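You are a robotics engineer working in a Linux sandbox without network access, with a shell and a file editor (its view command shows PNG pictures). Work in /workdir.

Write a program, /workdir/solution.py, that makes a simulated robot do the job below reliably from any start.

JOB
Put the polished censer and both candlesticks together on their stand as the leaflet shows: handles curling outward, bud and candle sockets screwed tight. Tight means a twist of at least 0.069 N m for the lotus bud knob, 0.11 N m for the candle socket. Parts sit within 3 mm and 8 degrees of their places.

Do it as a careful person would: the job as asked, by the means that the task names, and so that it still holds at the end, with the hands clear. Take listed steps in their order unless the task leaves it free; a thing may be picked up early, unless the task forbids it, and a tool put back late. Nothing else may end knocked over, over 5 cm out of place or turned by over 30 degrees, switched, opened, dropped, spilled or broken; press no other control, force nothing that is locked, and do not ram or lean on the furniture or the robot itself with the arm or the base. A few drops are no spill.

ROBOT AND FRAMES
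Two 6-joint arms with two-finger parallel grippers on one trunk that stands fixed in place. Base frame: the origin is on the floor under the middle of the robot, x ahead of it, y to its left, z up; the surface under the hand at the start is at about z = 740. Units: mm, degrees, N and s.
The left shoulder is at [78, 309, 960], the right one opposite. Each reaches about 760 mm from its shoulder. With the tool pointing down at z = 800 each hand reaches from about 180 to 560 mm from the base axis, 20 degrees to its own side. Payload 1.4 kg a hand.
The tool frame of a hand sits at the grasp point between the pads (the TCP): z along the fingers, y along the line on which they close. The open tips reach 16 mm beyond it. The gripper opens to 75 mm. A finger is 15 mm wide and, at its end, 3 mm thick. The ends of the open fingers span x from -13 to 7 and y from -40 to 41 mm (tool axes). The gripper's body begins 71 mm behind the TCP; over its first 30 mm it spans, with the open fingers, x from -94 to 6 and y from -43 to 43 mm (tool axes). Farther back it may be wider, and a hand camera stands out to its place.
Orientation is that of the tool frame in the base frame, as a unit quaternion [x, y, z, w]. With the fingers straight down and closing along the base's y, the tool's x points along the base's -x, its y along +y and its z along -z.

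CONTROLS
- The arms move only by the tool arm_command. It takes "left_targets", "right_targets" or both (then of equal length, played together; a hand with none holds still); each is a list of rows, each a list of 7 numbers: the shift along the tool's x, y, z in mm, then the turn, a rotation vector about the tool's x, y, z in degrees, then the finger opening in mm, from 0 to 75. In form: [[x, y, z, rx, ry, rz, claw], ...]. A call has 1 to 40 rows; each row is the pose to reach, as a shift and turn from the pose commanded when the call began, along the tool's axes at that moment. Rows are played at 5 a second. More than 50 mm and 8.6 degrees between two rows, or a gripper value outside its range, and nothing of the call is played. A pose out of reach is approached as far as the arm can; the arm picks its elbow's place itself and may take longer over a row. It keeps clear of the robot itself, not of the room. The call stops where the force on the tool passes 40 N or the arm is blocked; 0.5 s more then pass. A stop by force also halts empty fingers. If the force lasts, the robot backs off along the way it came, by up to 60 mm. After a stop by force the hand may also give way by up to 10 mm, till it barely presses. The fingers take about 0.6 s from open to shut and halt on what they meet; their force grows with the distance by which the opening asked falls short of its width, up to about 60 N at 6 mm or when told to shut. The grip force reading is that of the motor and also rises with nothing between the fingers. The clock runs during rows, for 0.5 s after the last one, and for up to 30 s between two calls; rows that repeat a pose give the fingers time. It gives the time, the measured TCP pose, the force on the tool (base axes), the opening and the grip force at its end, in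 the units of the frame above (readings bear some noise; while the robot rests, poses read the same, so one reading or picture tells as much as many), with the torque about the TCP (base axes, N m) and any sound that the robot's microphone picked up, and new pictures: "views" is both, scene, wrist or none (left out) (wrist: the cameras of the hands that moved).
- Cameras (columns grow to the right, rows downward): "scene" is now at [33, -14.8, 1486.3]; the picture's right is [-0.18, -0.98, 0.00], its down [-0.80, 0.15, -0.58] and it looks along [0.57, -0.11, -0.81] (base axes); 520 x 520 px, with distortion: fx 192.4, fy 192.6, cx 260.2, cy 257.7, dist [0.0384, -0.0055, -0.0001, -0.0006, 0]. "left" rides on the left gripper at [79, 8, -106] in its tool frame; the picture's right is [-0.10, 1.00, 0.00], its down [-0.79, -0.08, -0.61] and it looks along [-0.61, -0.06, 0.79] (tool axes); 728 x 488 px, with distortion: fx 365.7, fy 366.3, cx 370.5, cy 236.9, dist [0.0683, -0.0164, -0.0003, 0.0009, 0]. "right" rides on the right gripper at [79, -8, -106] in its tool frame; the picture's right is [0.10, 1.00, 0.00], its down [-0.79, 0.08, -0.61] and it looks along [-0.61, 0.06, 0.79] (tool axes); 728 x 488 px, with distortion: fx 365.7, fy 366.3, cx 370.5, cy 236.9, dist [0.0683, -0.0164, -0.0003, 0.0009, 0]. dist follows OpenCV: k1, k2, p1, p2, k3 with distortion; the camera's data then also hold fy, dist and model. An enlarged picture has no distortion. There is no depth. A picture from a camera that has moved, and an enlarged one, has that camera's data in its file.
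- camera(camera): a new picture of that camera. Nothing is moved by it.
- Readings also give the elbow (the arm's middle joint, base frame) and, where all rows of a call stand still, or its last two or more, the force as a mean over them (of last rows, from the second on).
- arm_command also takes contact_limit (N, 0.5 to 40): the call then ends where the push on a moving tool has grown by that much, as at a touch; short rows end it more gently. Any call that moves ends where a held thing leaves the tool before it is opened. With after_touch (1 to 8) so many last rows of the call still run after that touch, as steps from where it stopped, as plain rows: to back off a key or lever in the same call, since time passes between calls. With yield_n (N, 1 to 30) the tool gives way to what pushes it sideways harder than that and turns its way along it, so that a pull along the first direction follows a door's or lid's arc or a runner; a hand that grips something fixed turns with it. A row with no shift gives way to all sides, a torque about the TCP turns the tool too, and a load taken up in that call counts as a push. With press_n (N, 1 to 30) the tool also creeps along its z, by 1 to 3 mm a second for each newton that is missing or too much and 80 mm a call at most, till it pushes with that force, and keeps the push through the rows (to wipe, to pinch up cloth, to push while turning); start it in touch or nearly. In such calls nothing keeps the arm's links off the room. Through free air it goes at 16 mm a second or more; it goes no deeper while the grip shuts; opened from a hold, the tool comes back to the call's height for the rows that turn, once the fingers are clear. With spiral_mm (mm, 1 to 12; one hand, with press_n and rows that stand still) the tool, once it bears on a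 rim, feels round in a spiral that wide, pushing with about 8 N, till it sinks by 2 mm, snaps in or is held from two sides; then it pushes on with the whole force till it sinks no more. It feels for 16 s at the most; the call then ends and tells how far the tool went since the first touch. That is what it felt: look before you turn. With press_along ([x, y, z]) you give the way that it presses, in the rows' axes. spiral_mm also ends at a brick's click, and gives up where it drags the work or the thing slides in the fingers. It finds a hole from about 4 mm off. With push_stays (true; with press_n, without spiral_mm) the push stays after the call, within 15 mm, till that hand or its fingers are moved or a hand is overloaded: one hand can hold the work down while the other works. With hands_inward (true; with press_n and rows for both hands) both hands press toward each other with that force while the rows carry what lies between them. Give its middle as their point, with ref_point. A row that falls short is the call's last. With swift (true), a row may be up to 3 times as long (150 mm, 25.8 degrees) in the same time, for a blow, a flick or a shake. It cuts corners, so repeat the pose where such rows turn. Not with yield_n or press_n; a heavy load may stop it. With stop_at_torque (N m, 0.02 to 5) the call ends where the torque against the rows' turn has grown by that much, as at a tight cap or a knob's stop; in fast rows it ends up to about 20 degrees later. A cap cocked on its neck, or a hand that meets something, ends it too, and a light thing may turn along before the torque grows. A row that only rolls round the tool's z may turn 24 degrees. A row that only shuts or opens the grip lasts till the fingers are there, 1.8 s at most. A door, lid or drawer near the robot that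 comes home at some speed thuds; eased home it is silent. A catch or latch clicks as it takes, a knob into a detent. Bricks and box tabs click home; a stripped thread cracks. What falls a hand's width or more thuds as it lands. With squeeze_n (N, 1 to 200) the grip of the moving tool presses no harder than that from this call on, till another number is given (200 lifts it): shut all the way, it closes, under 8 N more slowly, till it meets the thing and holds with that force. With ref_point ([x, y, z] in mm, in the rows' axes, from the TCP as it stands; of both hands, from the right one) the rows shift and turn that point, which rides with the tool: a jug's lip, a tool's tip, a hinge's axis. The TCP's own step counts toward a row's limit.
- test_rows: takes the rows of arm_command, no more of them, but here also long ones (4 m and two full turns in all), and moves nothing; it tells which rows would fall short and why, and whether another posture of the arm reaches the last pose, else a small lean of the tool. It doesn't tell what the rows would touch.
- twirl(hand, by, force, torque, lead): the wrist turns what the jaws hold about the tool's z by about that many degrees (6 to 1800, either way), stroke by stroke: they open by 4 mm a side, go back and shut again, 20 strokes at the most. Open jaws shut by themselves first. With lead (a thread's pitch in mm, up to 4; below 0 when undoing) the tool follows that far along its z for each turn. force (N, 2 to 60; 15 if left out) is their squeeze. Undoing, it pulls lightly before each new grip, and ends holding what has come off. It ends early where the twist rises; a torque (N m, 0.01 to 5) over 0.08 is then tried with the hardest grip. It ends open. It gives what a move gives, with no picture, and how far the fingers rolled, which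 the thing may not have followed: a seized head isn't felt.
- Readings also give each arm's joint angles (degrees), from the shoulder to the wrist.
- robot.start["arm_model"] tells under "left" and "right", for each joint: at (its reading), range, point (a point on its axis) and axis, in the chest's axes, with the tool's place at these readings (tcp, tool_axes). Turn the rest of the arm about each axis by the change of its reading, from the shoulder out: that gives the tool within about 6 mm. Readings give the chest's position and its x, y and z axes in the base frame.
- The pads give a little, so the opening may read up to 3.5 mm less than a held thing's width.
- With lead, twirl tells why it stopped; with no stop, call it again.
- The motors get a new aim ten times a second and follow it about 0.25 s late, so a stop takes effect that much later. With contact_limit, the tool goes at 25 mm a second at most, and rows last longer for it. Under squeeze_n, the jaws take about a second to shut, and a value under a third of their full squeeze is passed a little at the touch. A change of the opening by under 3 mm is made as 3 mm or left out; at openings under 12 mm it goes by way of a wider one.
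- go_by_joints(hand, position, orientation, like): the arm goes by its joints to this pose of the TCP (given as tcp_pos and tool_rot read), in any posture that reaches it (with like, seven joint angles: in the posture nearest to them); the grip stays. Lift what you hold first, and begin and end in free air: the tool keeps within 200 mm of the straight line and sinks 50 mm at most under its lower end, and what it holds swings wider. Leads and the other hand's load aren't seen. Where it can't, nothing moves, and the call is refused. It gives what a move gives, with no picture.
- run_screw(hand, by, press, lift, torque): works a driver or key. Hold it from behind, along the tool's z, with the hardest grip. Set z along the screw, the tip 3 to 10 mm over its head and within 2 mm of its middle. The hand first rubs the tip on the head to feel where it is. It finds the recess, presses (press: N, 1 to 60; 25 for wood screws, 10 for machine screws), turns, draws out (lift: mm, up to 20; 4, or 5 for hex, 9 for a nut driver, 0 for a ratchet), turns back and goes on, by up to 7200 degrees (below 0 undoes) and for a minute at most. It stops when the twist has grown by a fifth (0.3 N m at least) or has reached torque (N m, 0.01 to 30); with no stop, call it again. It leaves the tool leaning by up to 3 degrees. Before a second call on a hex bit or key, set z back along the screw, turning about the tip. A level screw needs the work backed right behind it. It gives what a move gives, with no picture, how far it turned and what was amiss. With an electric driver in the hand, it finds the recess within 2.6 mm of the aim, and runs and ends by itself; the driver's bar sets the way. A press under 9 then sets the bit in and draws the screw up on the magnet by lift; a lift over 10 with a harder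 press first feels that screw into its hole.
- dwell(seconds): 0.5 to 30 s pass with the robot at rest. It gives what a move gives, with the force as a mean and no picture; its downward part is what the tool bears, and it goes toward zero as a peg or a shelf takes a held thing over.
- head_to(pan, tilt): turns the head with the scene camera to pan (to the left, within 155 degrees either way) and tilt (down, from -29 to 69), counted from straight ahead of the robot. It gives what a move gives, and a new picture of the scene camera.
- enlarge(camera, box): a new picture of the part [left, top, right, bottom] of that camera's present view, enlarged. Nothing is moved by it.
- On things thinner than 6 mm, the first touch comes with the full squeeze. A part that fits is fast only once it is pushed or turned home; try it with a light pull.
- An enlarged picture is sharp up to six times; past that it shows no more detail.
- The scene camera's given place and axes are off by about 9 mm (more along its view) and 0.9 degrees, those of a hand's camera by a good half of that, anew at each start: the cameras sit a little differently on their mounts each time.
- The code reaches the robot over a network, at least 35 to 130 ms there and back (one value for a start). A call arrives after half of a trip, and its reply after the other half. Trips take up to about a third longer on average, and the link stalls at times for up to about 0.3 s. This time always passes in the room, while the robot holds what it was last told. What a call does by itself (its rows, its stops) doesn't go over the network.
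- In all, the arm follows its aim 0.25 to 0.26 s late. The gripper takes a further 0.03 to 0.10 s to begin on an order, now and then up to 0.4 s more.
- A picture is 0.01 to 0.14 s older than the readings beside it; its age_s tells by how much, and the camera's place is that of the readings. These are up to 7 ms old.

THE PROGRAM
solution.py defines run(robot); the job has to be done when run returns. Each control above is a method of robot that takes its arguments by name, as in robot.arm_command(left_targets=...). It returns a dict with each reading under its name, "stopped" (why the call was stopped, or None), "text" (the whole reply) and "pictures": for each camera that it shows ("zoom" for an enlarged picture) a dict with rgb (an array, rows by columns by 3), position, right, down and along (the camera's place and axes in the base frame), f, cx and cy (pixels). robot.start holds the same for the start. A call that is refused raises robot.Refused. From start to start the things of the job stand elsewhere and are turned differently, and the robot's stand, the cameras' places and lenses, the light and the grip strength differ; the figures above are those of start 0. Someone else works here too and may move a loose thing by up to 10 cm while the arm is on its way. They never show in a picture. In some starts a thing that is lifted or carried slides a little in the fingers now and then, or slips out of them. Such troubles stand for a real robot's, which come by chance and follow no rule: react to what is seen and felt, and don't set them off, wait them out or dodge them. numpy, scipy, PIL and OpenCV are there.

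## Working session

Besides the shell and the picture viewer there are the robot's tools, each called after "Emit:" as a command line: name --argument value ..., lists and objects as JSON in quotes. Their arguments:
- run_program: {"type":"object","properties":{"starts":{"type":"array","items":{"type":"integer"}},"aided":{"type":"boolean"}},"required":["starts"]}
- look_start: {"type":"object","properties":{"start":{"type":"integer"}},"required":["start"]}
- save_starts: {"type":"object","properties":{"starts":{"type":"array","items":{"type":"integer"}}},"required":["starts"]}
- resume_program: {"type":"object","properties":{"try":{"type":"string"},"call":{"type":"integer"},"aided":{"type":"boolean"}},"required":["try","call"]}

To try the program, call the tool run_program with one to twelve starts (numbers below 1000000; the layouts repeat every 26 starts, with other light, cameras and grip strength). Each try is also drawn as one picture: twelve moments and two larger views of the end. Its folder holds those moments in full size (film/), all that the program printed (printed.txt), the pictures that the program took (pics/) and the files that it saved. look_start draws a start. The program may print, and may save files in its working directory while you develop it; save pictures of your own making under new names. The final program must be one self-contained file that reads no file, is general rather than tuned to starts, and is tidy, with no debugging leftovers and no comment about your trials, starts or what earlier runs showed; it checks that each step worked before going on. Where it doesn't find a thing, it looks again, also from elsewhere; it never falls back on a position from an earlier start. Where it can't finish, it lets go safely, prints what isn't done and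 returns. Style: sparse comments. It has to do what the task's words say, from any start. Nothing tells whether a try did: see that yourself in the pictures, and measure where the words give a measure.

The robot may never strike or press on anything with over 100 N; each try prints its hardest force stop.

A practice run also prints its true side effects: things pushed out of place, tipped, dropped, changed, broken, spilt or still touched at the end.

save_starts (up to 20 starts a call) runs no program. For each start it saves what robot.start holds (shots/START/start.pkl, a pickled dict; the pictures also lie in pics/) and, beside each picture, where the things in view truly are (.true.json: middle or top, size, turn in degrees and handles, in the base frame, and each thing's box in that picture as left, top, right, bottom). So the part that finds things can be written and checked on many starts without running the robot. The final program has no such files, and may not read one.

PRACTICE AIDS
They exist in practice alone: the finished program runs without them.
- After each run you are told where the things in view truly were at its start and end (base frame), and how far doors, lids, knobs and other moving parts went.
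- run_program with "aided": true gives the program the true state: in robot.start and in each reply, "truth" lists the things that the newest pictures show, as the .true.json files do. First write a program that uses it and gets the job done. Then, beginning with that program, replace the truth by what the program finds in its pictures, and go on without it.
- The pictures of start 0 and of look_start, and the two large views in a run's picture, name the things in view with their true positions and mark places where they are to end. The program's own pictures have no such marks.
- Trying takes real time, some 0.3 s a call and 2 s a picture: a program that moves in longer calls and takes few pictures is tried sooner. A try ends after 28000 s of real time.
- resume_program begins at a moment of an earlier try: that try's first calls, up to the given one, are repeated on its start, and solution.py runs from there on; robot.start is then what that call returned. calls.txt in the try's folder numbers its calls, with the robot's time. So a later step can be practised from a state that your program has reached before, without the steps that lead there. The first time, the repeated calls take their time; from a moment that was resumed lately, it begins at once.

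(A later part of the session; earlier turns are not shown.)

```bash
cd /workdir && wc -l src/* && cat src/a_base.py src/b_shapes.py
```

```text
   97 src/a_base.py
  213 src/b_shapes.py
  326 src/c_vision.py
  220 src/d_arm.py
  325 src/e_world.py
  309 src/f_plan.py
  220 src/g_job.py
   84 src/h_run.py
 1794 total
"""Assembles the brass censer set on its stand in the leaflet's order.

The scene camera maps the table; outlines of the known parts are fitted to the hand cameras' pictures,
which calibrates the arms and guides each part to its seat. Units: mm, degrees.
"""
from collections import Counter, namedtuple
from contextlib import suppress
from copy import copy
from functools import cache
from itertools import product

import cv2
import numpy as np
from scipy.linalg import block_diag
from scipy.optimize import linear_sum_assignment
from scipy.spatial import cKDTree
from scipy.spatial.transform import Rotation

TABLE = 740.0
SIDE = {'left': 1, 'right': -1}
inv, norm = np.linalg.inv, np.linalg.norm


class Trouble(Exception):
    """A step did not work out as planned."""


# ---------------------------------------------------------------- poses

def turn(i, j, angle):
    a = np.radians(angle)
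    T = np.zeros(np.shape(a) + (4, 4)) + np.eye(4)
    T[..., i, i] = T[..., j, j] = np.cos(a)
    T[..., j, i], T[..., i, j] = np.sin(a), -np.sin(a)
    return T


def rx(angle):
    return turn(1, 2, angle)


def ry(angle):
    return turn(2, 0, angle)


def rz(angle):
    return turn(0, 1, angle)


def shift(x=0, y=0, z=0):
    T = np.zeros(np.broadcast(x, y, z).shape + (4, 4)) + np.eye(4)
    T[..., 0, 3], T[..., 1, 3], T[..., 2, 3] = x, y, z
    return T


def pose(position, rotation):
    T = shift(*position)
    T[:3, :3] = rotation.as_matrix()
    return T


def apply(T, X):
    return X @ np.swapaxes(T[..., :3, :3], -1, -2) + (T[..., None, :3, 3] if T.ndim > 2 else T[:3, 3])


def nudge(T, d, about=None):
    """T shifted by d[:3] and turned by the rotation vector d[3:] about a point, its own origin by default."""
    about = T[:3, 3] if about is None else about
    return pose(about + d[:3], Rotation.from_rotvec(d[3:], degrees=True)) @ shift(*-about) @ T


def between(A, B):
    """The nudge that takes A to B."""
    R = Rotation.from_matrix(B[..., :3, :3] @ np.swapaxes(A[..., :3, :3], -1, -2))
    return np.concatenate([(B - A)[..., :3, 3], R.as_rotvec(degrees=True)], -1)


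def spread(sigma, axes=np.eye(4)):
    """Covariance of a nudge whose deviations are given along the axes of a pose."""
    A = block_diag(axes[:3, :3], axes[:3, :3]) * sigma
    return A @ A.T


def unit(v):
    return v / (norm(v, axis=-1, keepdims=True) + 1e-12)


def wrap(angle, period=360):
    return (angle + period / 2) % period - period / 2


def yaw(T):
    return np.degrees(np.arctan2(-T[..., 0, 1], T[..., 1, 1]))


def tilt(T):
    return np.degrees(np.arccos(np.clip(T[..., 2, 2], -1, 1)))
# ---------------------------------------------------------------- shapes

def lathe(profile, x=0, y=0):
    n = 48 if max(r for r, _ in profile) > 13 else 28
    a = np.arange(n) * 2 * np.pi / n
    return np.array([np.c_[x + r * np.cos(a), y + r * np.sin(a), np.full(n, z)] for r, z in profile])


def boxes(rings):
    return np.array([[[x1, y0, z], [x1, y1, z], [x0, y1, z], [x0, y0, z]] for x0, x1, y0, y1, z in rings], float)


def slab(profile, x=0):
    return boxes([(x - a, x + a, -b, b, z) for a, b, z in profile])


def plate(profile, half):
    return boxes([(x0, x1, -half, half, z) for x0, x1, z in profile])


class Shape:
    """A solid made of lofts (stacks of rings); a loft that runs downward is a hole."""

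    def __init__(self, lofts, colour='brass', steel=(), step=1.2, cell=.5, crease=33):
        self.solids = [L for L in lofts if L[-1, 0, 2] > L[0, 0, 2]]
        self.colour, self.cell = colour, cell
        self.corners = np.concatenate([L.reshape(-1, 3) for L in self.solids])
        self.lo, self.hi = self.corners.min(0), self.corners.max(0)
        self.mid = (self.lo + self.hi) / 2
        self.radius = norm(self.corners - self.mid, axis=1).max()
        self._sample_edges(lofts, steel, step, crease)
        self._fill(lofts)
        self._sample_skin()

    def _sample_edges(self, lofts, steel, step, crease):
        rows, tinted = [], []
        for i, L in enumerate(lofts):
            hole, ahead = L[-1, 0, 2] < L[0, 0, 2], np.roll(L, -1, 1)
            faces = unit(np.cross(ahead[:-1] - L[1:], ahead[1:] - L[:-1]))
            up = np.zeros_like(faces[:1]) + [0, 0, 1]
            capped = np.concatenate([up if hole else -up, faces, up])
            rings = np.stack([L, ahead, capped[:-1], capped[1:]], 2).reshape(-1, 4, 3)
            seams = np.stack([L[:-1], L[1:], faces, np.roll(faces, 1, 1)], 2).reshape(-1, 4, 3)
            rows += [rings, seams]
            tinted += [not hole and i not in steel] * (len(rings) + len(seams))
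        E = np.concatenate(rows)
        length = norm(E[:, 1] - E[:, 0], axis=1)
        n = np.maximum(1, np.round(length / step)).astype(int)
        i = np.repeat(np.arange(len(E)), n)
        t = (np.arange(len(i)) - np.repeat(np.cumsum(n) - n, n) + .5) / n[i]
        self.points = E[i, 0] + (E[i, 1] - E[i, 0]) * t[:, None]
        self.tangent, self.face_a, self.face_b = unit(E[i, 1] - E[i, 0]), E[i, 2], E[i, 3]
        self.length, self.tinted = (length / n)[i], np.array(tinted)[i]
        self.sharp = (self.face_a * self.face_b).sum(1) < np.cos(np.radians(crease))

    def _fill(self, lofts):
        self.origin = self.lo - 2 * self.cell
        grid = np.zeros(np.ceil((self.hi - self.lo) / self.cell).astype(int)[::-1] + 5, np.uint8)
        for L in lofts:
            hole = L[-1, 0, 2] < L[0, 0, 2]
            L = L[::-1] if hole else L
            z, inset = L[:, 0, 2], (-1 if hole else .8) * self.cell
            for k, layer in enumerate(grid):
                h = self.origin[2] + k * self.cell
                if z[0] + inset <= h <= z[-1] - inset:
                    u = np.interp(h, z, np.arange(len(z)))
                    j = min(int(u), len(z) - 2)
                    ring = (L[j] + (L[j + 1] - L[j]) * (u - j) - self.origin)[:, :2] / self.cell
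                    cv2.fillPoly(layer, [np.round(ring * 16).astype(np.int32)], int(not hole), shift=4)
        self.grid = np.array([cv2.erode(layer, np.ones((3, 3))) for layer in grid], bool)

    def _sample_skin(self):
        padded = np.pad(self.grid, 1)
        inner = np.logical_and.reduce([np.roll(padded, s, a) for s in (-1, 1) for a in range(3)])[1:-1, 1:-1, 1:-1]
        X = np.r_[self.points, np.argwhere(self.grid & ~inner)[:, ::-1] * self.cell + self.origin]
        self.skin, self.rough = (X[np.unique(np.floor(X / d), axis=0, return_index=True)[1]]
                                 for d in (max(3, 2 * self.cell), 9))

    def hides(self, T, X, eye):
        """Which of the points X the shape, standing at T, hides from the eye."""
        X = (X - T[:3, 3]) @ T[:3, :3]
        ray = (eye - T[:3, 3]) @ T[:3, :3] - X
        far = norm(ray, axis=1)
        ray = ray / far[:, None] + 1e-9
        a, b = (self.lo - X) / ray, (self.hi - X) / ray
        t0 = np.maximum(np.minimum(a, b).max(1), 2.4 * self.cell)
        t1 = np.minimum(np.maximum(a, b).min(1), far)
        hidden = t1 > t0
        t = t0[hidden, None] + (t1 - t0)[hidden, None] * np.linspace(0, 1, 48) ** 1.3
        at = (X[hidden, None] + ray[hidden, None] * t[..., None] - self.origin) / self.cell + .5
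        at = np.clip(at.astype(np.int32), 0, np.array(self.grid.shape[::-1]) - 1)
        hidden[hidden] = self.grid[at[..., 2], at[..., 1], at[..., 0]].any(1)
        return hidden


LEGS = [(x, y) for x in (-21, 21) for y in (-14, 14)]
EAR, RECESS, HOLES = 44.2, 115, (-28, 28)
SHAPES = {
    'stand': Shape([slab([(155, 48, 0), (155, 48, 25)]), slab([(36.6, 26.6, 25), (36.6, 26.6, 19)])]
                   + [lathe([(26.7, 25), (26.7, 19)], x) for x in (-RECESS, RECESS)], 'wood', step=2.5, cell=1),
    'block': Shape([slab([(60, 35, 0), (60, 35, 22)])] + [slab([(3.4, 3.4, 22), (3.4, 3.4, 9)], x) for x in HOLES],
                   'wood', step=2, cell=1),
    'leaflet': Shape([boxes([(-211, 211, -91, -80, 0), (-211, 211, 91, 102, 266)])], 'paper', step=6, cell=3),
    'plinth': Shape([slab([(35, 25, 0), (36, 26, 1), (36, 26, 12), (35.4, 25.4, 12.7)]),
                     slab([(33, 24, 12.7), (33, 24, 22)])] + [lathe([(5.15, 22), (5.15, 15)], *p) for p in LEGS]),
    'bowl': Shape([lathe([(14.6, 17.9), (32.7, 28.8), (36.5, 37.8), (36.5, 43.6), (33.9, 51.9), (27.4, 58.1),
                          (27, 68.8)])]
                  + [lathe([(2, 0), (3.9, 1.4), (3.9, 10.6), (7, 21.5), (7, 24)], *p) for p in LEGS]
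                  + [slab([(11.5, 6.9, 36.7), (11.5, 6.9, 53.3)], x) for x in (-44.5, 44.5)]
                  + [lathe([(23.9, 68.8), (23.9, 30)])]
                  + [slab([(3.4, 3.35, 53.3), (3.4, 3.35, 40.3)], x) for x in (-EAR, EAR)]),
    'lid': Shape([lathe([(21.5, 0), (23.4, 2), (23.4, 6.5)]),
                  lathe([(28, 6), (28, 15), (22, 22), (10, 27), (2.5, 27.7)]),
                  lathe([(2.5, 27.4), (2.5, 35.6), (1.5, 36.6)])], steel=[2]),
    'bud': Shape([lathe([(8.9, 0), (10.7, 4.2), (10.7, 15.3), (7.3, 23.3), (1.2, 31.6)]),
                  lathe([(2.8, 11), (2.8, 1), (3.8, 0)])], step=.8),
    'handle': Shape([slab([(2.3, 2.3, 0), (3.2, 3.2, 1.5), (3.2, 3.2, 12.9)]),
                     plate([(-5.5, 10.5, 12.9), (-3.9, 8.1, 36.5), (-3.5, 12.9, 42), (-1.6, 15.6, 45.1), (.3, 13.4, 48.2),
                            (1.9, 12.8, 50.8), (3.7, 13.5, 53.7), (5.1, 15.5, 56), (17.5, 17.7, 57.4)], 3.2),
                     plate([(19.2 - 6.4 * np.cos(a), 19.2 + 6.4 * np.cos(a), 50.8 + 6.4 * np.sin(a))
                            for a in np.linspace(-1.4, 1.4, 9)], 3.4)], step=.8, crease=21.5),
    'foot': Shape([lathe([(25, 0), (26, 1), (26, 15), (15, 21), (9, 28.5), (11, 33.3)]),
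                   lathe([(3, 33.3), (3, 107.3), (1.8, 108.5)])], steel=[1]),
    'stem': Shape([lathe([(11.5, 0), (11.5, 4), (7, 8), (7.5, 13), (12, 21), (12, 34), (7.5, 42), (7, 47), (11.5, 51),
                          (11.5, 55)]), lathe([(4.8, 55), (3.6, 54), (3.6, 0)])]),
    'dish': Shape([lathe([(22, 0), (28, 4), (28, 13)]), lathe([(26, 13), (26, 4), (20, 3.5)]),
                   lathe([(10, 3.5), (10, 10)]), lathe([(3.6, 10), (3.6, 0)])]),
    'socket': Shape([lathe([(9, 0), (11, 5), (11, 27), (12.5, 30)]), lathe([(8, 30), (8, 15)]),
                     lathe([(3.3, 11), (3.3, 1), (4.4, 0)])], step=.8),
}
NEEDED = Counter(stand=1, block=1, leaflet=1, plinth=1, bowl=1, lid=1, bud=1, handle=2, foot=2, stem=2, dish=2,
                 socket=2)
ROUND = {'lid', 'bud', 'foot', 'stem', 'dish', 'socket'}
SCREWED = {'bud', 'socket'}
ROLLING = {'bud', 'socket', 'stem'}
FALLEN = {'bud': [ry(90), ry(113)], 'socket': [ry(87), ry(180)], 'stem': [ry(90)], 'handle': [rx(90), rx(-90)],
          'bowl': [rx(62), ry(47.5)], 'foot': [ry(104), ry(90)]}

# A finger's sections from its root to its tip: z, back x, front x, inner y, outer y.
FINGER = np.array([(-71, -94, 8, 2.5, 28), (-44, -58.9, 7.2, 2.5, 18.4), (-29.7, -42.2, 7.2, .7, 12.5),
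                   (-13.1, -28.8, 6.8, 0, 6.2), (14, -9.1, 6.1, 0, 1.9), (16, -4.6, 3.8, 0, .7)])


def finger_loft(side, gap=0, grow=0):
    rings = [[(front + grow, inner - grow, z), (front + grow, outer + grow, z),
              (back - grow, (outer if z > 0 else .7 * outer) + grow, z), (back - grow, inner - grow, z)][::side]
             for z, back, front, inner, outer in FINGER]
    L = (np.array(rings) + [0, gap / 2, 0]) * [1, side, 1]
    L[-1, :, 2] += grow
    return L


FINGER_SHAPES = {side: Shape([finger_loft(side, grow=.8)], None, step=4, cell=1) for side in (1, -1)}
PALM_SHAPE = Shape([slab([(55, 100, -110), (55, 100, -58)], -42)], None, step=20, cell=4)


class Body:
    """A shape at a pose. With a covariance, a fit may move it; it also follows its base."""

    def __init__(self, shape, T, cov=None, base=None):
        self.shape, self.T, self.cov, self.base = shape, T, cov, base
        self.score = self.seen = self.contrast = 0

    @property
    def centre(self):
        return apply(self.T, self.shape.mid)

    def chain(self):
        """The body and all that it rests on."""
        return [self] + (self.base.chain() if self.base else [])


class Thing(Body):
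    def __init__(self, kind, T):
        super().__init__(SHAPES[kind], T)
        self.kind, self.home = kind, kind == 'stand'
        self.lifts, self.turned, self.twists = 0, 0, []


def resting(kind, T, height=TABLE):
    """T, raised or lowered till the shape stands on a level surface."""
    return shift(z=height - apply(T, SHAPES[kind].corners)[:, 2].min()) @ T


# The leaflet's steps: a part, what it goes on, its places there and how deep it sinks into them.
STEPS = {'plinth': ('stand', [shift(z=19)], 6), 'bowl': ('plinth', [shift(z=15)], 7), 'lid': ('bowl', [shift(z=62.8)], 6),
         'bud': ('lid', [shift(z=27.4)], 9.2), 'handle': ('bowl', [rz(a) @ shift(EAR, 0, 41.3) for a in (0, 180)], 12),
         'foot': ('stand', [shift(x, 0, 19) for x in (-RECESS, RECESS)], 6), 'stem': ('foot', [shift(z=33.3)], 75.2),
         'dish': ('foot', [shift(z=88.3)], 20.2), 'socket': ('foot', [shift(z=98.3)], 10.2)}


class Seat(namedtuple('Seat', 'base T depth')):
    @property
    def pose(self):
        return self.base.T @ self.T


def occupant(things, seat):
    return next((t for t in things if t.base is seat.base and norm((t.T - seat.pose)[:3, 3]) < 7), None)


def open_seats(things, kind):
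    """The seats that still lack their part, from right to left."""
    base_kind, places, depth = STEPS[kind]
    seats = [Seat(t, T, depth) for t in things if t.kind == base_kind and t.home for T in places]
    return sorted((s for s in seats if not getattr(occupant(things, s), 'home', False)), key=lambda s: s.pose[1, 3])


def handle_stations(things):
    """Every way in which a handle can stand in the block or in an ear of the bowl."""
    holes = {'block': [shift(x, 0, 10) for x in HOLES], 'bowl': STEPS['handle'][1]}
    return [Seat(t, T @ rz(a), 12) for t in things if t.kind == 'block' or t.home
            for T in holes.get(t.kind, ()) for a in range(0, 360, 90)]
```

```bash
cd /workdir && cat src/c_vision.py
```

```text
# ---------------------------------------------------------------- pictures

def camera_pose(pic):
    return pose(pic['position'], Rotation.from_matrix(np.c_[pic['right'], pic['down'], pic['along']]))


def stitch(pics):
    """One picture out of enlargements that share their viewpoint."""
    f = min(p['f'] for p in pics)
    ends = np.array([(np.array([(0, 0), p['rgb'].shape[1::-1]]) - (p['cx'], p['cy'])) / p['f'] for p in pics])
    lo, hi = ends[:, 0].min(0), ends[:, 1].max(0)
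    size, centre = tuple(int(v) for v in (hi - lo) * f), -lo * f
    total = 0
    for p in pics:
        k = f / p['f']
        ramps = [np.minimum(np.arange(n) + 1, n - np.arange(n)).clip(0, 30) for n in p['rgb'].shape[:2]]
        weight = np.minimum.outer(*ramps)[..., None] ** 2
        place = np.array([[k, 0, centre[0] - k * p['cx']], [0, k, centre[1] - k * p['cy']]])
        total = total + cv2.warpAffine(np.dstack([p['rgb'] * weight, weight]).astype(np.float32), place, size)
    rgb = (total[..., :3] / np.maximum(total[..., 3:], 1e-3)).round().astype(np.uint8)
    return dict(pics[0], rgb=rgb, f=f, cx=centre[0], cy=centre[1])


class View:
    """A picture without distortion and the pose T of its camera."""

    def __init__(self, pic, T=None):
        self.rgb, self.f, self.c = pic['rgb'], pic['f'], np.array([pic['cx'], pic['cy']])
        if 'dist' in pic:
            K, plain = (np.array([[self.f, 0, self.c[0]], [0, fy, self.c[1]], [0, 0, 1]]) for fy in (pic['fy'], self.f))
            self.rgb = cv2.undistort(self.rgb, K, np.array(pic['dist']), None, plain)
        self.T = camera_pose(pic) if T is None else T
        self.size = np.array(self.rgb.shape[1::-1])
        self.valid = cv2.erode(self.rgb.any(2).astype(np.uint8), np.ones((9, 9)), borderValue=0) > 0
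        self._levels, self._masks = {}, None

    def level(self, blur):
        if blur not in self._levels:
            self._levels[blur] = np.log(cv2.GaussianBlur(self.rgb.astype(np.float32), (0, 0), blur) + 25)
        return self._levels[blur]

    def mask(self, colour):
        if self._masks is None:
            L = np.log(cv2.GaussianBlur(self.rgb.astype(np.float32), (0, 0), 1) + 6)
            red, warm = L[..., 0] - L[..., 1], L[..., 1] - L[..., 2]
            blue = (red + warm < -.12) & (warm < 0)
            if blue.mean() > .05:
                red = red - np.clip(np.median(red[blue]) + .15, -.08, .08)
                warm = warm - np.clip(np.median(warm[blue]) + .13, -.08, .08)
            brass = (warm > .28 + .8 * np.maximum(red, 0)) & (red > -.15)
            masks = dict(table=(red + warm < -.13) & (warm < 0), brass=brass, wood=(red > .17) & (warm < .1 + .9 * red))
            masks['paper'] = ~masks['table'] & ~masks['wood'] & (L[..., 1] > 4.3)
            self._masks = {k: cv2.morphologyEx(m.astype(np.uint8), cv2.MORPH_CLOSE, np.ones((3, 3)))
                           for k, m in masks.items()}
        return self._masks[colour]

    def local(self, X):
        return (X - self.T[:3, 3]) @ self.T[:3, :3]

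    def project(self, X):
        X = self.local(X)
        return self.f * X[..., :2] / np.maximum(X[..., 2:], 1) + self.c

    def on_level(self, u, height):
        ray = self.T[:3, :3] @ np.r_[(u - self.c) / self.f, 1]
        return self.T[:3, 3] + ray * (height - self.T[2, 3]) / min(ray[2], -1e-3)

    def paint(self, image, body, origin=0, scale=1, value=1):
        for L in body.shape.solids:
            X = apply(body.T, L)
            if self.local(X)[..., 2].min() > 10:
                u = np.round(((self.project(X) - origin + .5) / scale - .5) * 16).astype(np.int32)
                for j in range(len(L) - 1):
                    cv2.fillConvexPoly(image, cv2.convexHull(u[j:j + 2].reshape(-1, 2)), value, shift=4)
        return image


def read_at(image, u):
    u = u.astype(np.float32).reshape(len(u), -1, 2)
    return cv2.remap(image, u[..., 0], u[..., 1], cv2.INTER_LINEAR, borderMode=cv2.BORDER_REPLICATE)


# ---------------------------------------------------------------- fitting shapes to pictures

Outline = namedtuple('Outline', 'X u normal rim spacing')


def outline(view, body, blockers, most=400, border=0):
    """Points on the body's visible edges, with their pixels and outward normals in the picture."""
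    shape, eye = body.shape, view.T[:3, 3]
    toward = (eye - body.T[:3, 3]) @ body.T[:3, :3] - shape.points
    a, b = (np.einsum('ij,ij->i', face, toward) > 0 for face in (shape.face_a, shape.face_b))
    k = np.flatnonzero((a != b) | (a & shape.sharp))
    X = apply(body.T, shape.points[k])
    u = view.project(X)
    keep = (view.local(X)[:, 2] > 20) & (u > -border).all(1) & (u < view.size - 1 + border).all(1)
    if not border:
        keep[keep] = view.valid[tuple(u[keep].astype(int).T[::-1])]
    stride = 1 + keep.sum() // (2 * most)
    k, X = k[keep][::stride], X[keep][::stride]
    sight = unit(body.centre - eye)
    for other in blockers:
        off = other.centre - eye
        if len(k) and norm(np.cross(off, sight)) < other.shape.radius + shape.radius * 1.3:
            keep = ~other.shape.hides(other.T, X, eye)
            k, X = k[keep], X[keep]
    u, R = view.project(X), .1 * body.T[:3, :3].T
    along = view.project(X + shape.tangent[k] @ R) - u
    normal = unit(along[:, ::-1] * [1, -1])
    outward = view.project(X + (shape.face_a + shape.face_b)[k] @ R) - u
    normal *= np.where((outward * normal).sum(1) < 0, -1, 1)[:, None]
    keep = norm(along, axis=1) * view.local(X)[:, 2] / view.f > .025
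    spacing = norm(along, axis=1) * 10 * shape.length[k] * stride
    return Outline(X[keep], u[keep], normal[keep], ((a != b) & shape.tinted)[k][keep], spacing[keep])


def edges(view, line, reach):
    """Offsets along each normal, and how much each looks like an edge."""
    step = max(1, round(reach / 16))
    d = np.arange(-np.ceil(reach / step) - 2, np.ceil(reach / step) + 3) * step
    aside = line.normal[:, ::-1] * [-1.5 * step, 1.5 * step]
    rays = [read_at(view.level(.8 * step), (line.u + s * aside)[:, None] + line.normal[:, None] * d[:, None])
            for s in (-1, 0, 1)]
    mean = sum(rays) / 3
    slope = norm(mean[:, 2:] - mean[:, :-2], axis=2)
    a, b, c = slope[:, :-2], slope[:, 1:-1], slope[:, 2:]
    peak = (b > a) & (b >= c) & (b > .025)
    clean = np.maximum(b - .7 * norm(rays[2] - rays[0], axis=2)[:, 2:-2], 0) ** 2
    offset = d[2:-2] + peak * step * .5 * (a - c) / np.minimum(a - 2 * b + c, -1e-9)
    return offset, peak * clean / (clean + .06 ** 2)


def pixel_rates(view, line, about):
    X = view.local(line.X)
    g = np.c_[line.normal, -(line.normal * X[:, :2]).sum(1) / X[:, 2]] * view.f / X[:, 2:] @ view.T[:3, :3].T
    return np.c_[g, np.radians(np.cross(line.X - about, g))]


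def fit(view, bodies, others=(), camera=None, reach=(12, 6, 3)):
    """Moves the free bodies, and the camera if it has a covariance, so that the outlines meet the edges."""
    free = [b for b in bodies if b.cov is not None]
    prior = block_diag(*[inv(c) for c in [np.eye(6) * 1e-9 if camera is None else camera] + [b.cov for b in free]])
    total, H = np.zeros(len(prior)), prior
    for px in reach:
        data = {}
        for body in bodies:
            body.score = body.seen = 0
            line = outline(view, body, [*bodies, *others])
            if len(line.u) >= 8:
                J = np.zeros((len(line.u), len(prior)))
                J[:, :6] = -pixel_rates(view, line, view.T[:3, 3])
                for i, mover in enumerate(free, 1):
                    if mover in body.chain():
                        J[:, 6 * i:6 * i + 6] = pixel_rates(view, line, mover.T[:3, 3])
                data[body] = (*edges(view, line, px), J, np.minimum(line.spacing / 60, .1), line)
        if not data:
            break
        offset, strength, J, share = (np.concatenate([row[i] for row in data.values()]) for i in range(4))
        d = np.zeros(len(prior))
        for s in np.geomspace(px / 2, max(px / 6, .6), 8):
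            miss = offset - (J @ d)[:, None]
            p = strength * np.exp(-.5 * (miss / s) ** 2)
            p *= share[:, None] / (p.sum(1, keepdims=True) + .15) / s ** 2
            H = (J.T * p.sum(1)) @ J + prior
            d = d + np.linalg.solve(H, J.T @ (p * miss).sum(1) - prior @ (total + d))
        total += d
        for body, (offset, strength, J, share, line) in data.items():
            hit = (strength * np.exp(-.5 * (offset - (J @ d)[:, None]) ** 2)).max(1)
            body.score, body.seen = np.average(hit, weights=line.spacing), line.spacing.sum()
            if body.shape.colour and line.rim.any():
                sides = read_at(view.mask(body.shape.colour), line.u[:, None] + line.normal[:, None] * [[-4], [4]])
                body.fill, body.contrast = sides[line.rim, 0].mean(), (sides[line.rim] @ [1., -1.]).mean()
        view.T = nudge(view.T, d[:6])
        pivots = {b: b.T[:3, 3] for b in free}
        for body in bodies:
            for mover in body.chain():
                if mover in pivots:
                    body.T = nudge(body.T, d[6:].reshape(-1, 6)[free.index(mover)], pivots[mover])
    return inv(H)


def search(view, bodies, others, cov, about, rng):
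    """The common nudge of the bodies, within its covariance, that lays them best over their colours."""
    lines = {b: outline(view, b, [b, *others], 60, view.f * .2) for b in bodies}
    mean, scatter, info = np.zeros(6), 1.5 * cov, inv(cov)
    for n, blur in ((2500, 6), (800, 5), (500, 3), (400, 2), (400, 2)):
        blur *= view.f / 365
        d = rng.multivariate_normal(mean, scatter, n)
        R = Rotation.from_rotvec(d[:, 3:], degrees=True).as_matrix()
        soft = {c: cv2.GaussianBlur((view.mask(c) * view.valid).astype(np.float32), (0, 0), blur)
                for c in {b.shape.colour for b in bodies}}
        score = -np.einsum('ni,ij,nj->n', d, info, d)
        for body, line in lines.items():
            if line.rim.any():
                u = view.project((line.X[line.rim] - about) @ R.transpose(0, 2, 1) + (about + d[:, :3])[:, None])
                step = line.normal[line.rim] * blur
                gain = read_at(soft[body.shape.colour], u - step) - read_at(soft[body.shape.colour], u + step)
                gain *= ((u > blur * 3) & (u < view.size - blur * 3)).all(2)
                score += gain @ line.spacing[line.rim] * 365 / view.f
        elite = d[np.argsort(-score)[:12]]
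        mean, scatter = elite[0], (elite - elite[0]).T @ (elite - elite[0]) / 24 + scatter * .08
    return mean


# ---------------------------------------------------------------- finding things

def level_cov(lateral, turning):
    return spread([lateral, lateral, .2, .2, .2, turning])


def ways_to_rest(kind):
    upright = [0] if kind in ROUND else np.arange(0, 360 if kind == 'leaflet' else 180, 10)
    ways = [] if kind == 'handle' else [rz(upright)]
    ways += [rz([0] if kind in ROUND and tilt(T) > 170 else np.arange(0, 360, 20)) @ T for T in FALLEN.get(kind, ())]
    return ways


def judge(view, thing, others, blob):
    """Fits a guessed thing and rates it by its edges and by how well it covers its blob."""
    px = view.f / view.local(thing.centre)[2]
    thing.cov = level_cov(8, 12)
    fit(view, [thing], others, reach=np.array([.25, .1, 0, 0]) * px * min(thing.shape.radius, 60) + 3)
    stamp = view.paint(np.zeros_like(blob), thing) * view.valid
    shared, own, whole = (cv2.countNonZero(m) for m in (stamp & blob, stamp, blob))
    thing.rating = .5 * thing.score + shared / max(own, 1) * (shared / whole) ** .7
    return thing


def guesses(view, kind, spot, votes, floor):
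    """The placings of a kind of thing near a pixel that gather the most votes."""
    shape = SHAPES[kind]
    spot = view.on_level(spot, floor + min(shape.mid[2], 25))
    px = view.f / view.local(spot)[2]
    scale = max(1, round(px * shape.radius / 22))
    half = int(px * shape.radius / scale * 1.15) + 2
    corner = np.round(view.project(spot)) - 2 * half * scale
    place = np.array([[1, 0, -corner[0]], [0, 1, -corner[1]]])
    window = cv2.resize(cv2.warpAffine(votes, place, (4 * half * scale,) * 2), (4 * half,) * 2,
                        interpolation=cv2.INTER_AREA)
    for way in ways_to_rest(kind):
        found = []
        for R in way:
            thing = Thing(kind, resting(kind, R @ shift(*-shape.mid), floor))
            thing.T = shift(*(view.on_level(view.project(spot), thing.centre[2]) - thing.centre)) @ thing.T
            stamp = view.paint(np.zeros((2 * half,) * 2, np.float32), thing, corner + half * scale, scale)
            _, gain, _, at = cv2.minMaxLoc(cv2.matchTemplate(window, stamp, cv2.TM_CCORR))
            u = view.project(thing.centre) + (np.array(at) - half) * scale
            thing.T = shift(*(view.on_level(u, thing.centre[2]) - thing.centre)) @ thing.T
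            found.append((gain * scale ** 2, thing))
        yield from sorted(found, key=lambda pair: -pair[0])[:4]


def find(view, known, others=()):
    """Things that the picture shows and that are missing from the known ones."""
    blue = cv2.morphologyEx(view.mask('table'), cv2.MORPH_OPEN, np.ones((15, 15)))
    if not blue.any():
        return []
    top = cv2.fillConvexPoly(np.zeros_like(blue), cv2.convexHull(cv2.findNonZero(blue)), 1)
    have = list(known)
    for colour in 'paper', 'wood':
        have += lying_about(view, have, others, colour, top, TABLE)
    for least in .62, .62:
        have += seated(view, have, others, least)
        have += lying_about(view, have, others, 'brass', top, TABLE)
    have += seated(view, have, others, .42)
    for wood in [t for t in have if t.shape.colour == 'wood']:
        top = cv2.dilate(view.paint(np.zeros_like(blue), wood), np.ones((41, 41)))
        have += [t for t in lying_about(view, have, others, 'brass', top, TABLE + wood.shape.hi[2])
                 if (abs(apply(inv(wood.T), t.centre)) < wood.shape.hi)[:2].all()]
    return have[len(known):]


def lying_about(view, known, others, colour, region, floor):
    """Missing things of one colour that rest on a level surface within a region of the picture."""
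    slots = [k for k in (NEEDED - Counter(t.kind for t in known)).elements() if SHAPES[k].colour == colour]
    if not slots:
        return []
    taken = np.zeros_like(region)
    for body in [*others] + [t for t in known if t.shape.colour in (colour, 'paper')]:
        view.paint(taken, body)
    free = region * view.valid * (1 - cv2.dilate(taken, np.ones((7, 7))))
    mask = view.mask(colour) * free
    against = (free * (1. - mask) * np.where(view.mask('table'), 1, .2)).astype(np.float32)
    mask = cv2.morphologyEx(cv2.morphologyEx(mask, cv2.MORPH_OPEN, np.ones((4, 4))), cv2.MORPH_CLOSE, np.ones((7, 7)))
    n, labels, stats, spots = cv2.connectedComponentsWithStats(mask)
    rows, found = [], []
    for i in range(1, n):
        area, px = stats[i, 4], view.f / view.local(view.on_level(spots[i], floor))[2]
        if area > {'brass': 150, 'wood': 2000, 'paper': 8000}[colour] * px ** 2:
            blob = (labels == i).astype(np.uint8)
            options = [pair for k in set(slots) for pair in guesses(view, k, spots[i], blob - against, floor)]
            least = max(.6 * max(gain for gain, _ in options), .2 * area)
            rated = [judge(view, t, [*known, *others], blob) for gain, t in options if gain > least]
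            rows.append({t.kind: t for t in sorted(rated, key=lambda t: t.rating)})
    worth = np.array([[max(row[k].rating - .75, 0) ** 2 if k in row else 0 for k in slots] for row in rows])
    for i, j in zip(*linear_sum_assignment(worth, maximize=True)) if rows else ():
        if worth[i, j] and not any(overlap(rows[i][slots[j]], t) for t in known + found if t.kind != 'leaflet'):
            found.append(rows[i][slots[j]])
    return found


def overlap(a, b):
    if norm(a.centre - b.centre) > a.shape.radius + b.shape.radius:
        return False
    inside = [apply(inv(q.T) @ p.T, p.shape.rough) for p, q in ((a, b), (b, a))]
    return any(((X > q.shape.lo + 1) & (X < q.shape.hi - 1)).all(1).mean() > .25 for X, q in zip(inside, (b, a)))


def seated(view, known, others, least):
    """Missing parts that the picture shows on their seats, or in the block."""
    have = list(known)
    for kind in STEPS:
        for _ in range(NEEDED[kind] - sum(t.kind == kind for t in have)):
            options = []
            for seat in handle_stations(have) if kind == 'handle' else open_seats(have, kind):
                for height in ((0, 4) if kind in SCREWED else (0,)) if not occupant(have, seat) else ():
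                    thing = Thing(kind, seat.pose @ shift(z=height))
                    thing.cov = level_cov(1, 2)
                    fit(view, [thing], [*have, *others], reach=(4, 3))
                    thing.rating, thing.base = (thing.score + .5 * thing.contrast) * (thing.seen > 60), seat.base
                    thing.home = kind not in SCREWED and any(np.allclose(seat.T, T) for T in STEPS[kind][1])
                    options.append(thing)
            best = max(options, key=lambda t: t.rating, default=None)
            if best and best.rating > (least if kind in SCREWED else max(least, .55)):
                have.append(best)
    return have[len(known):]
```

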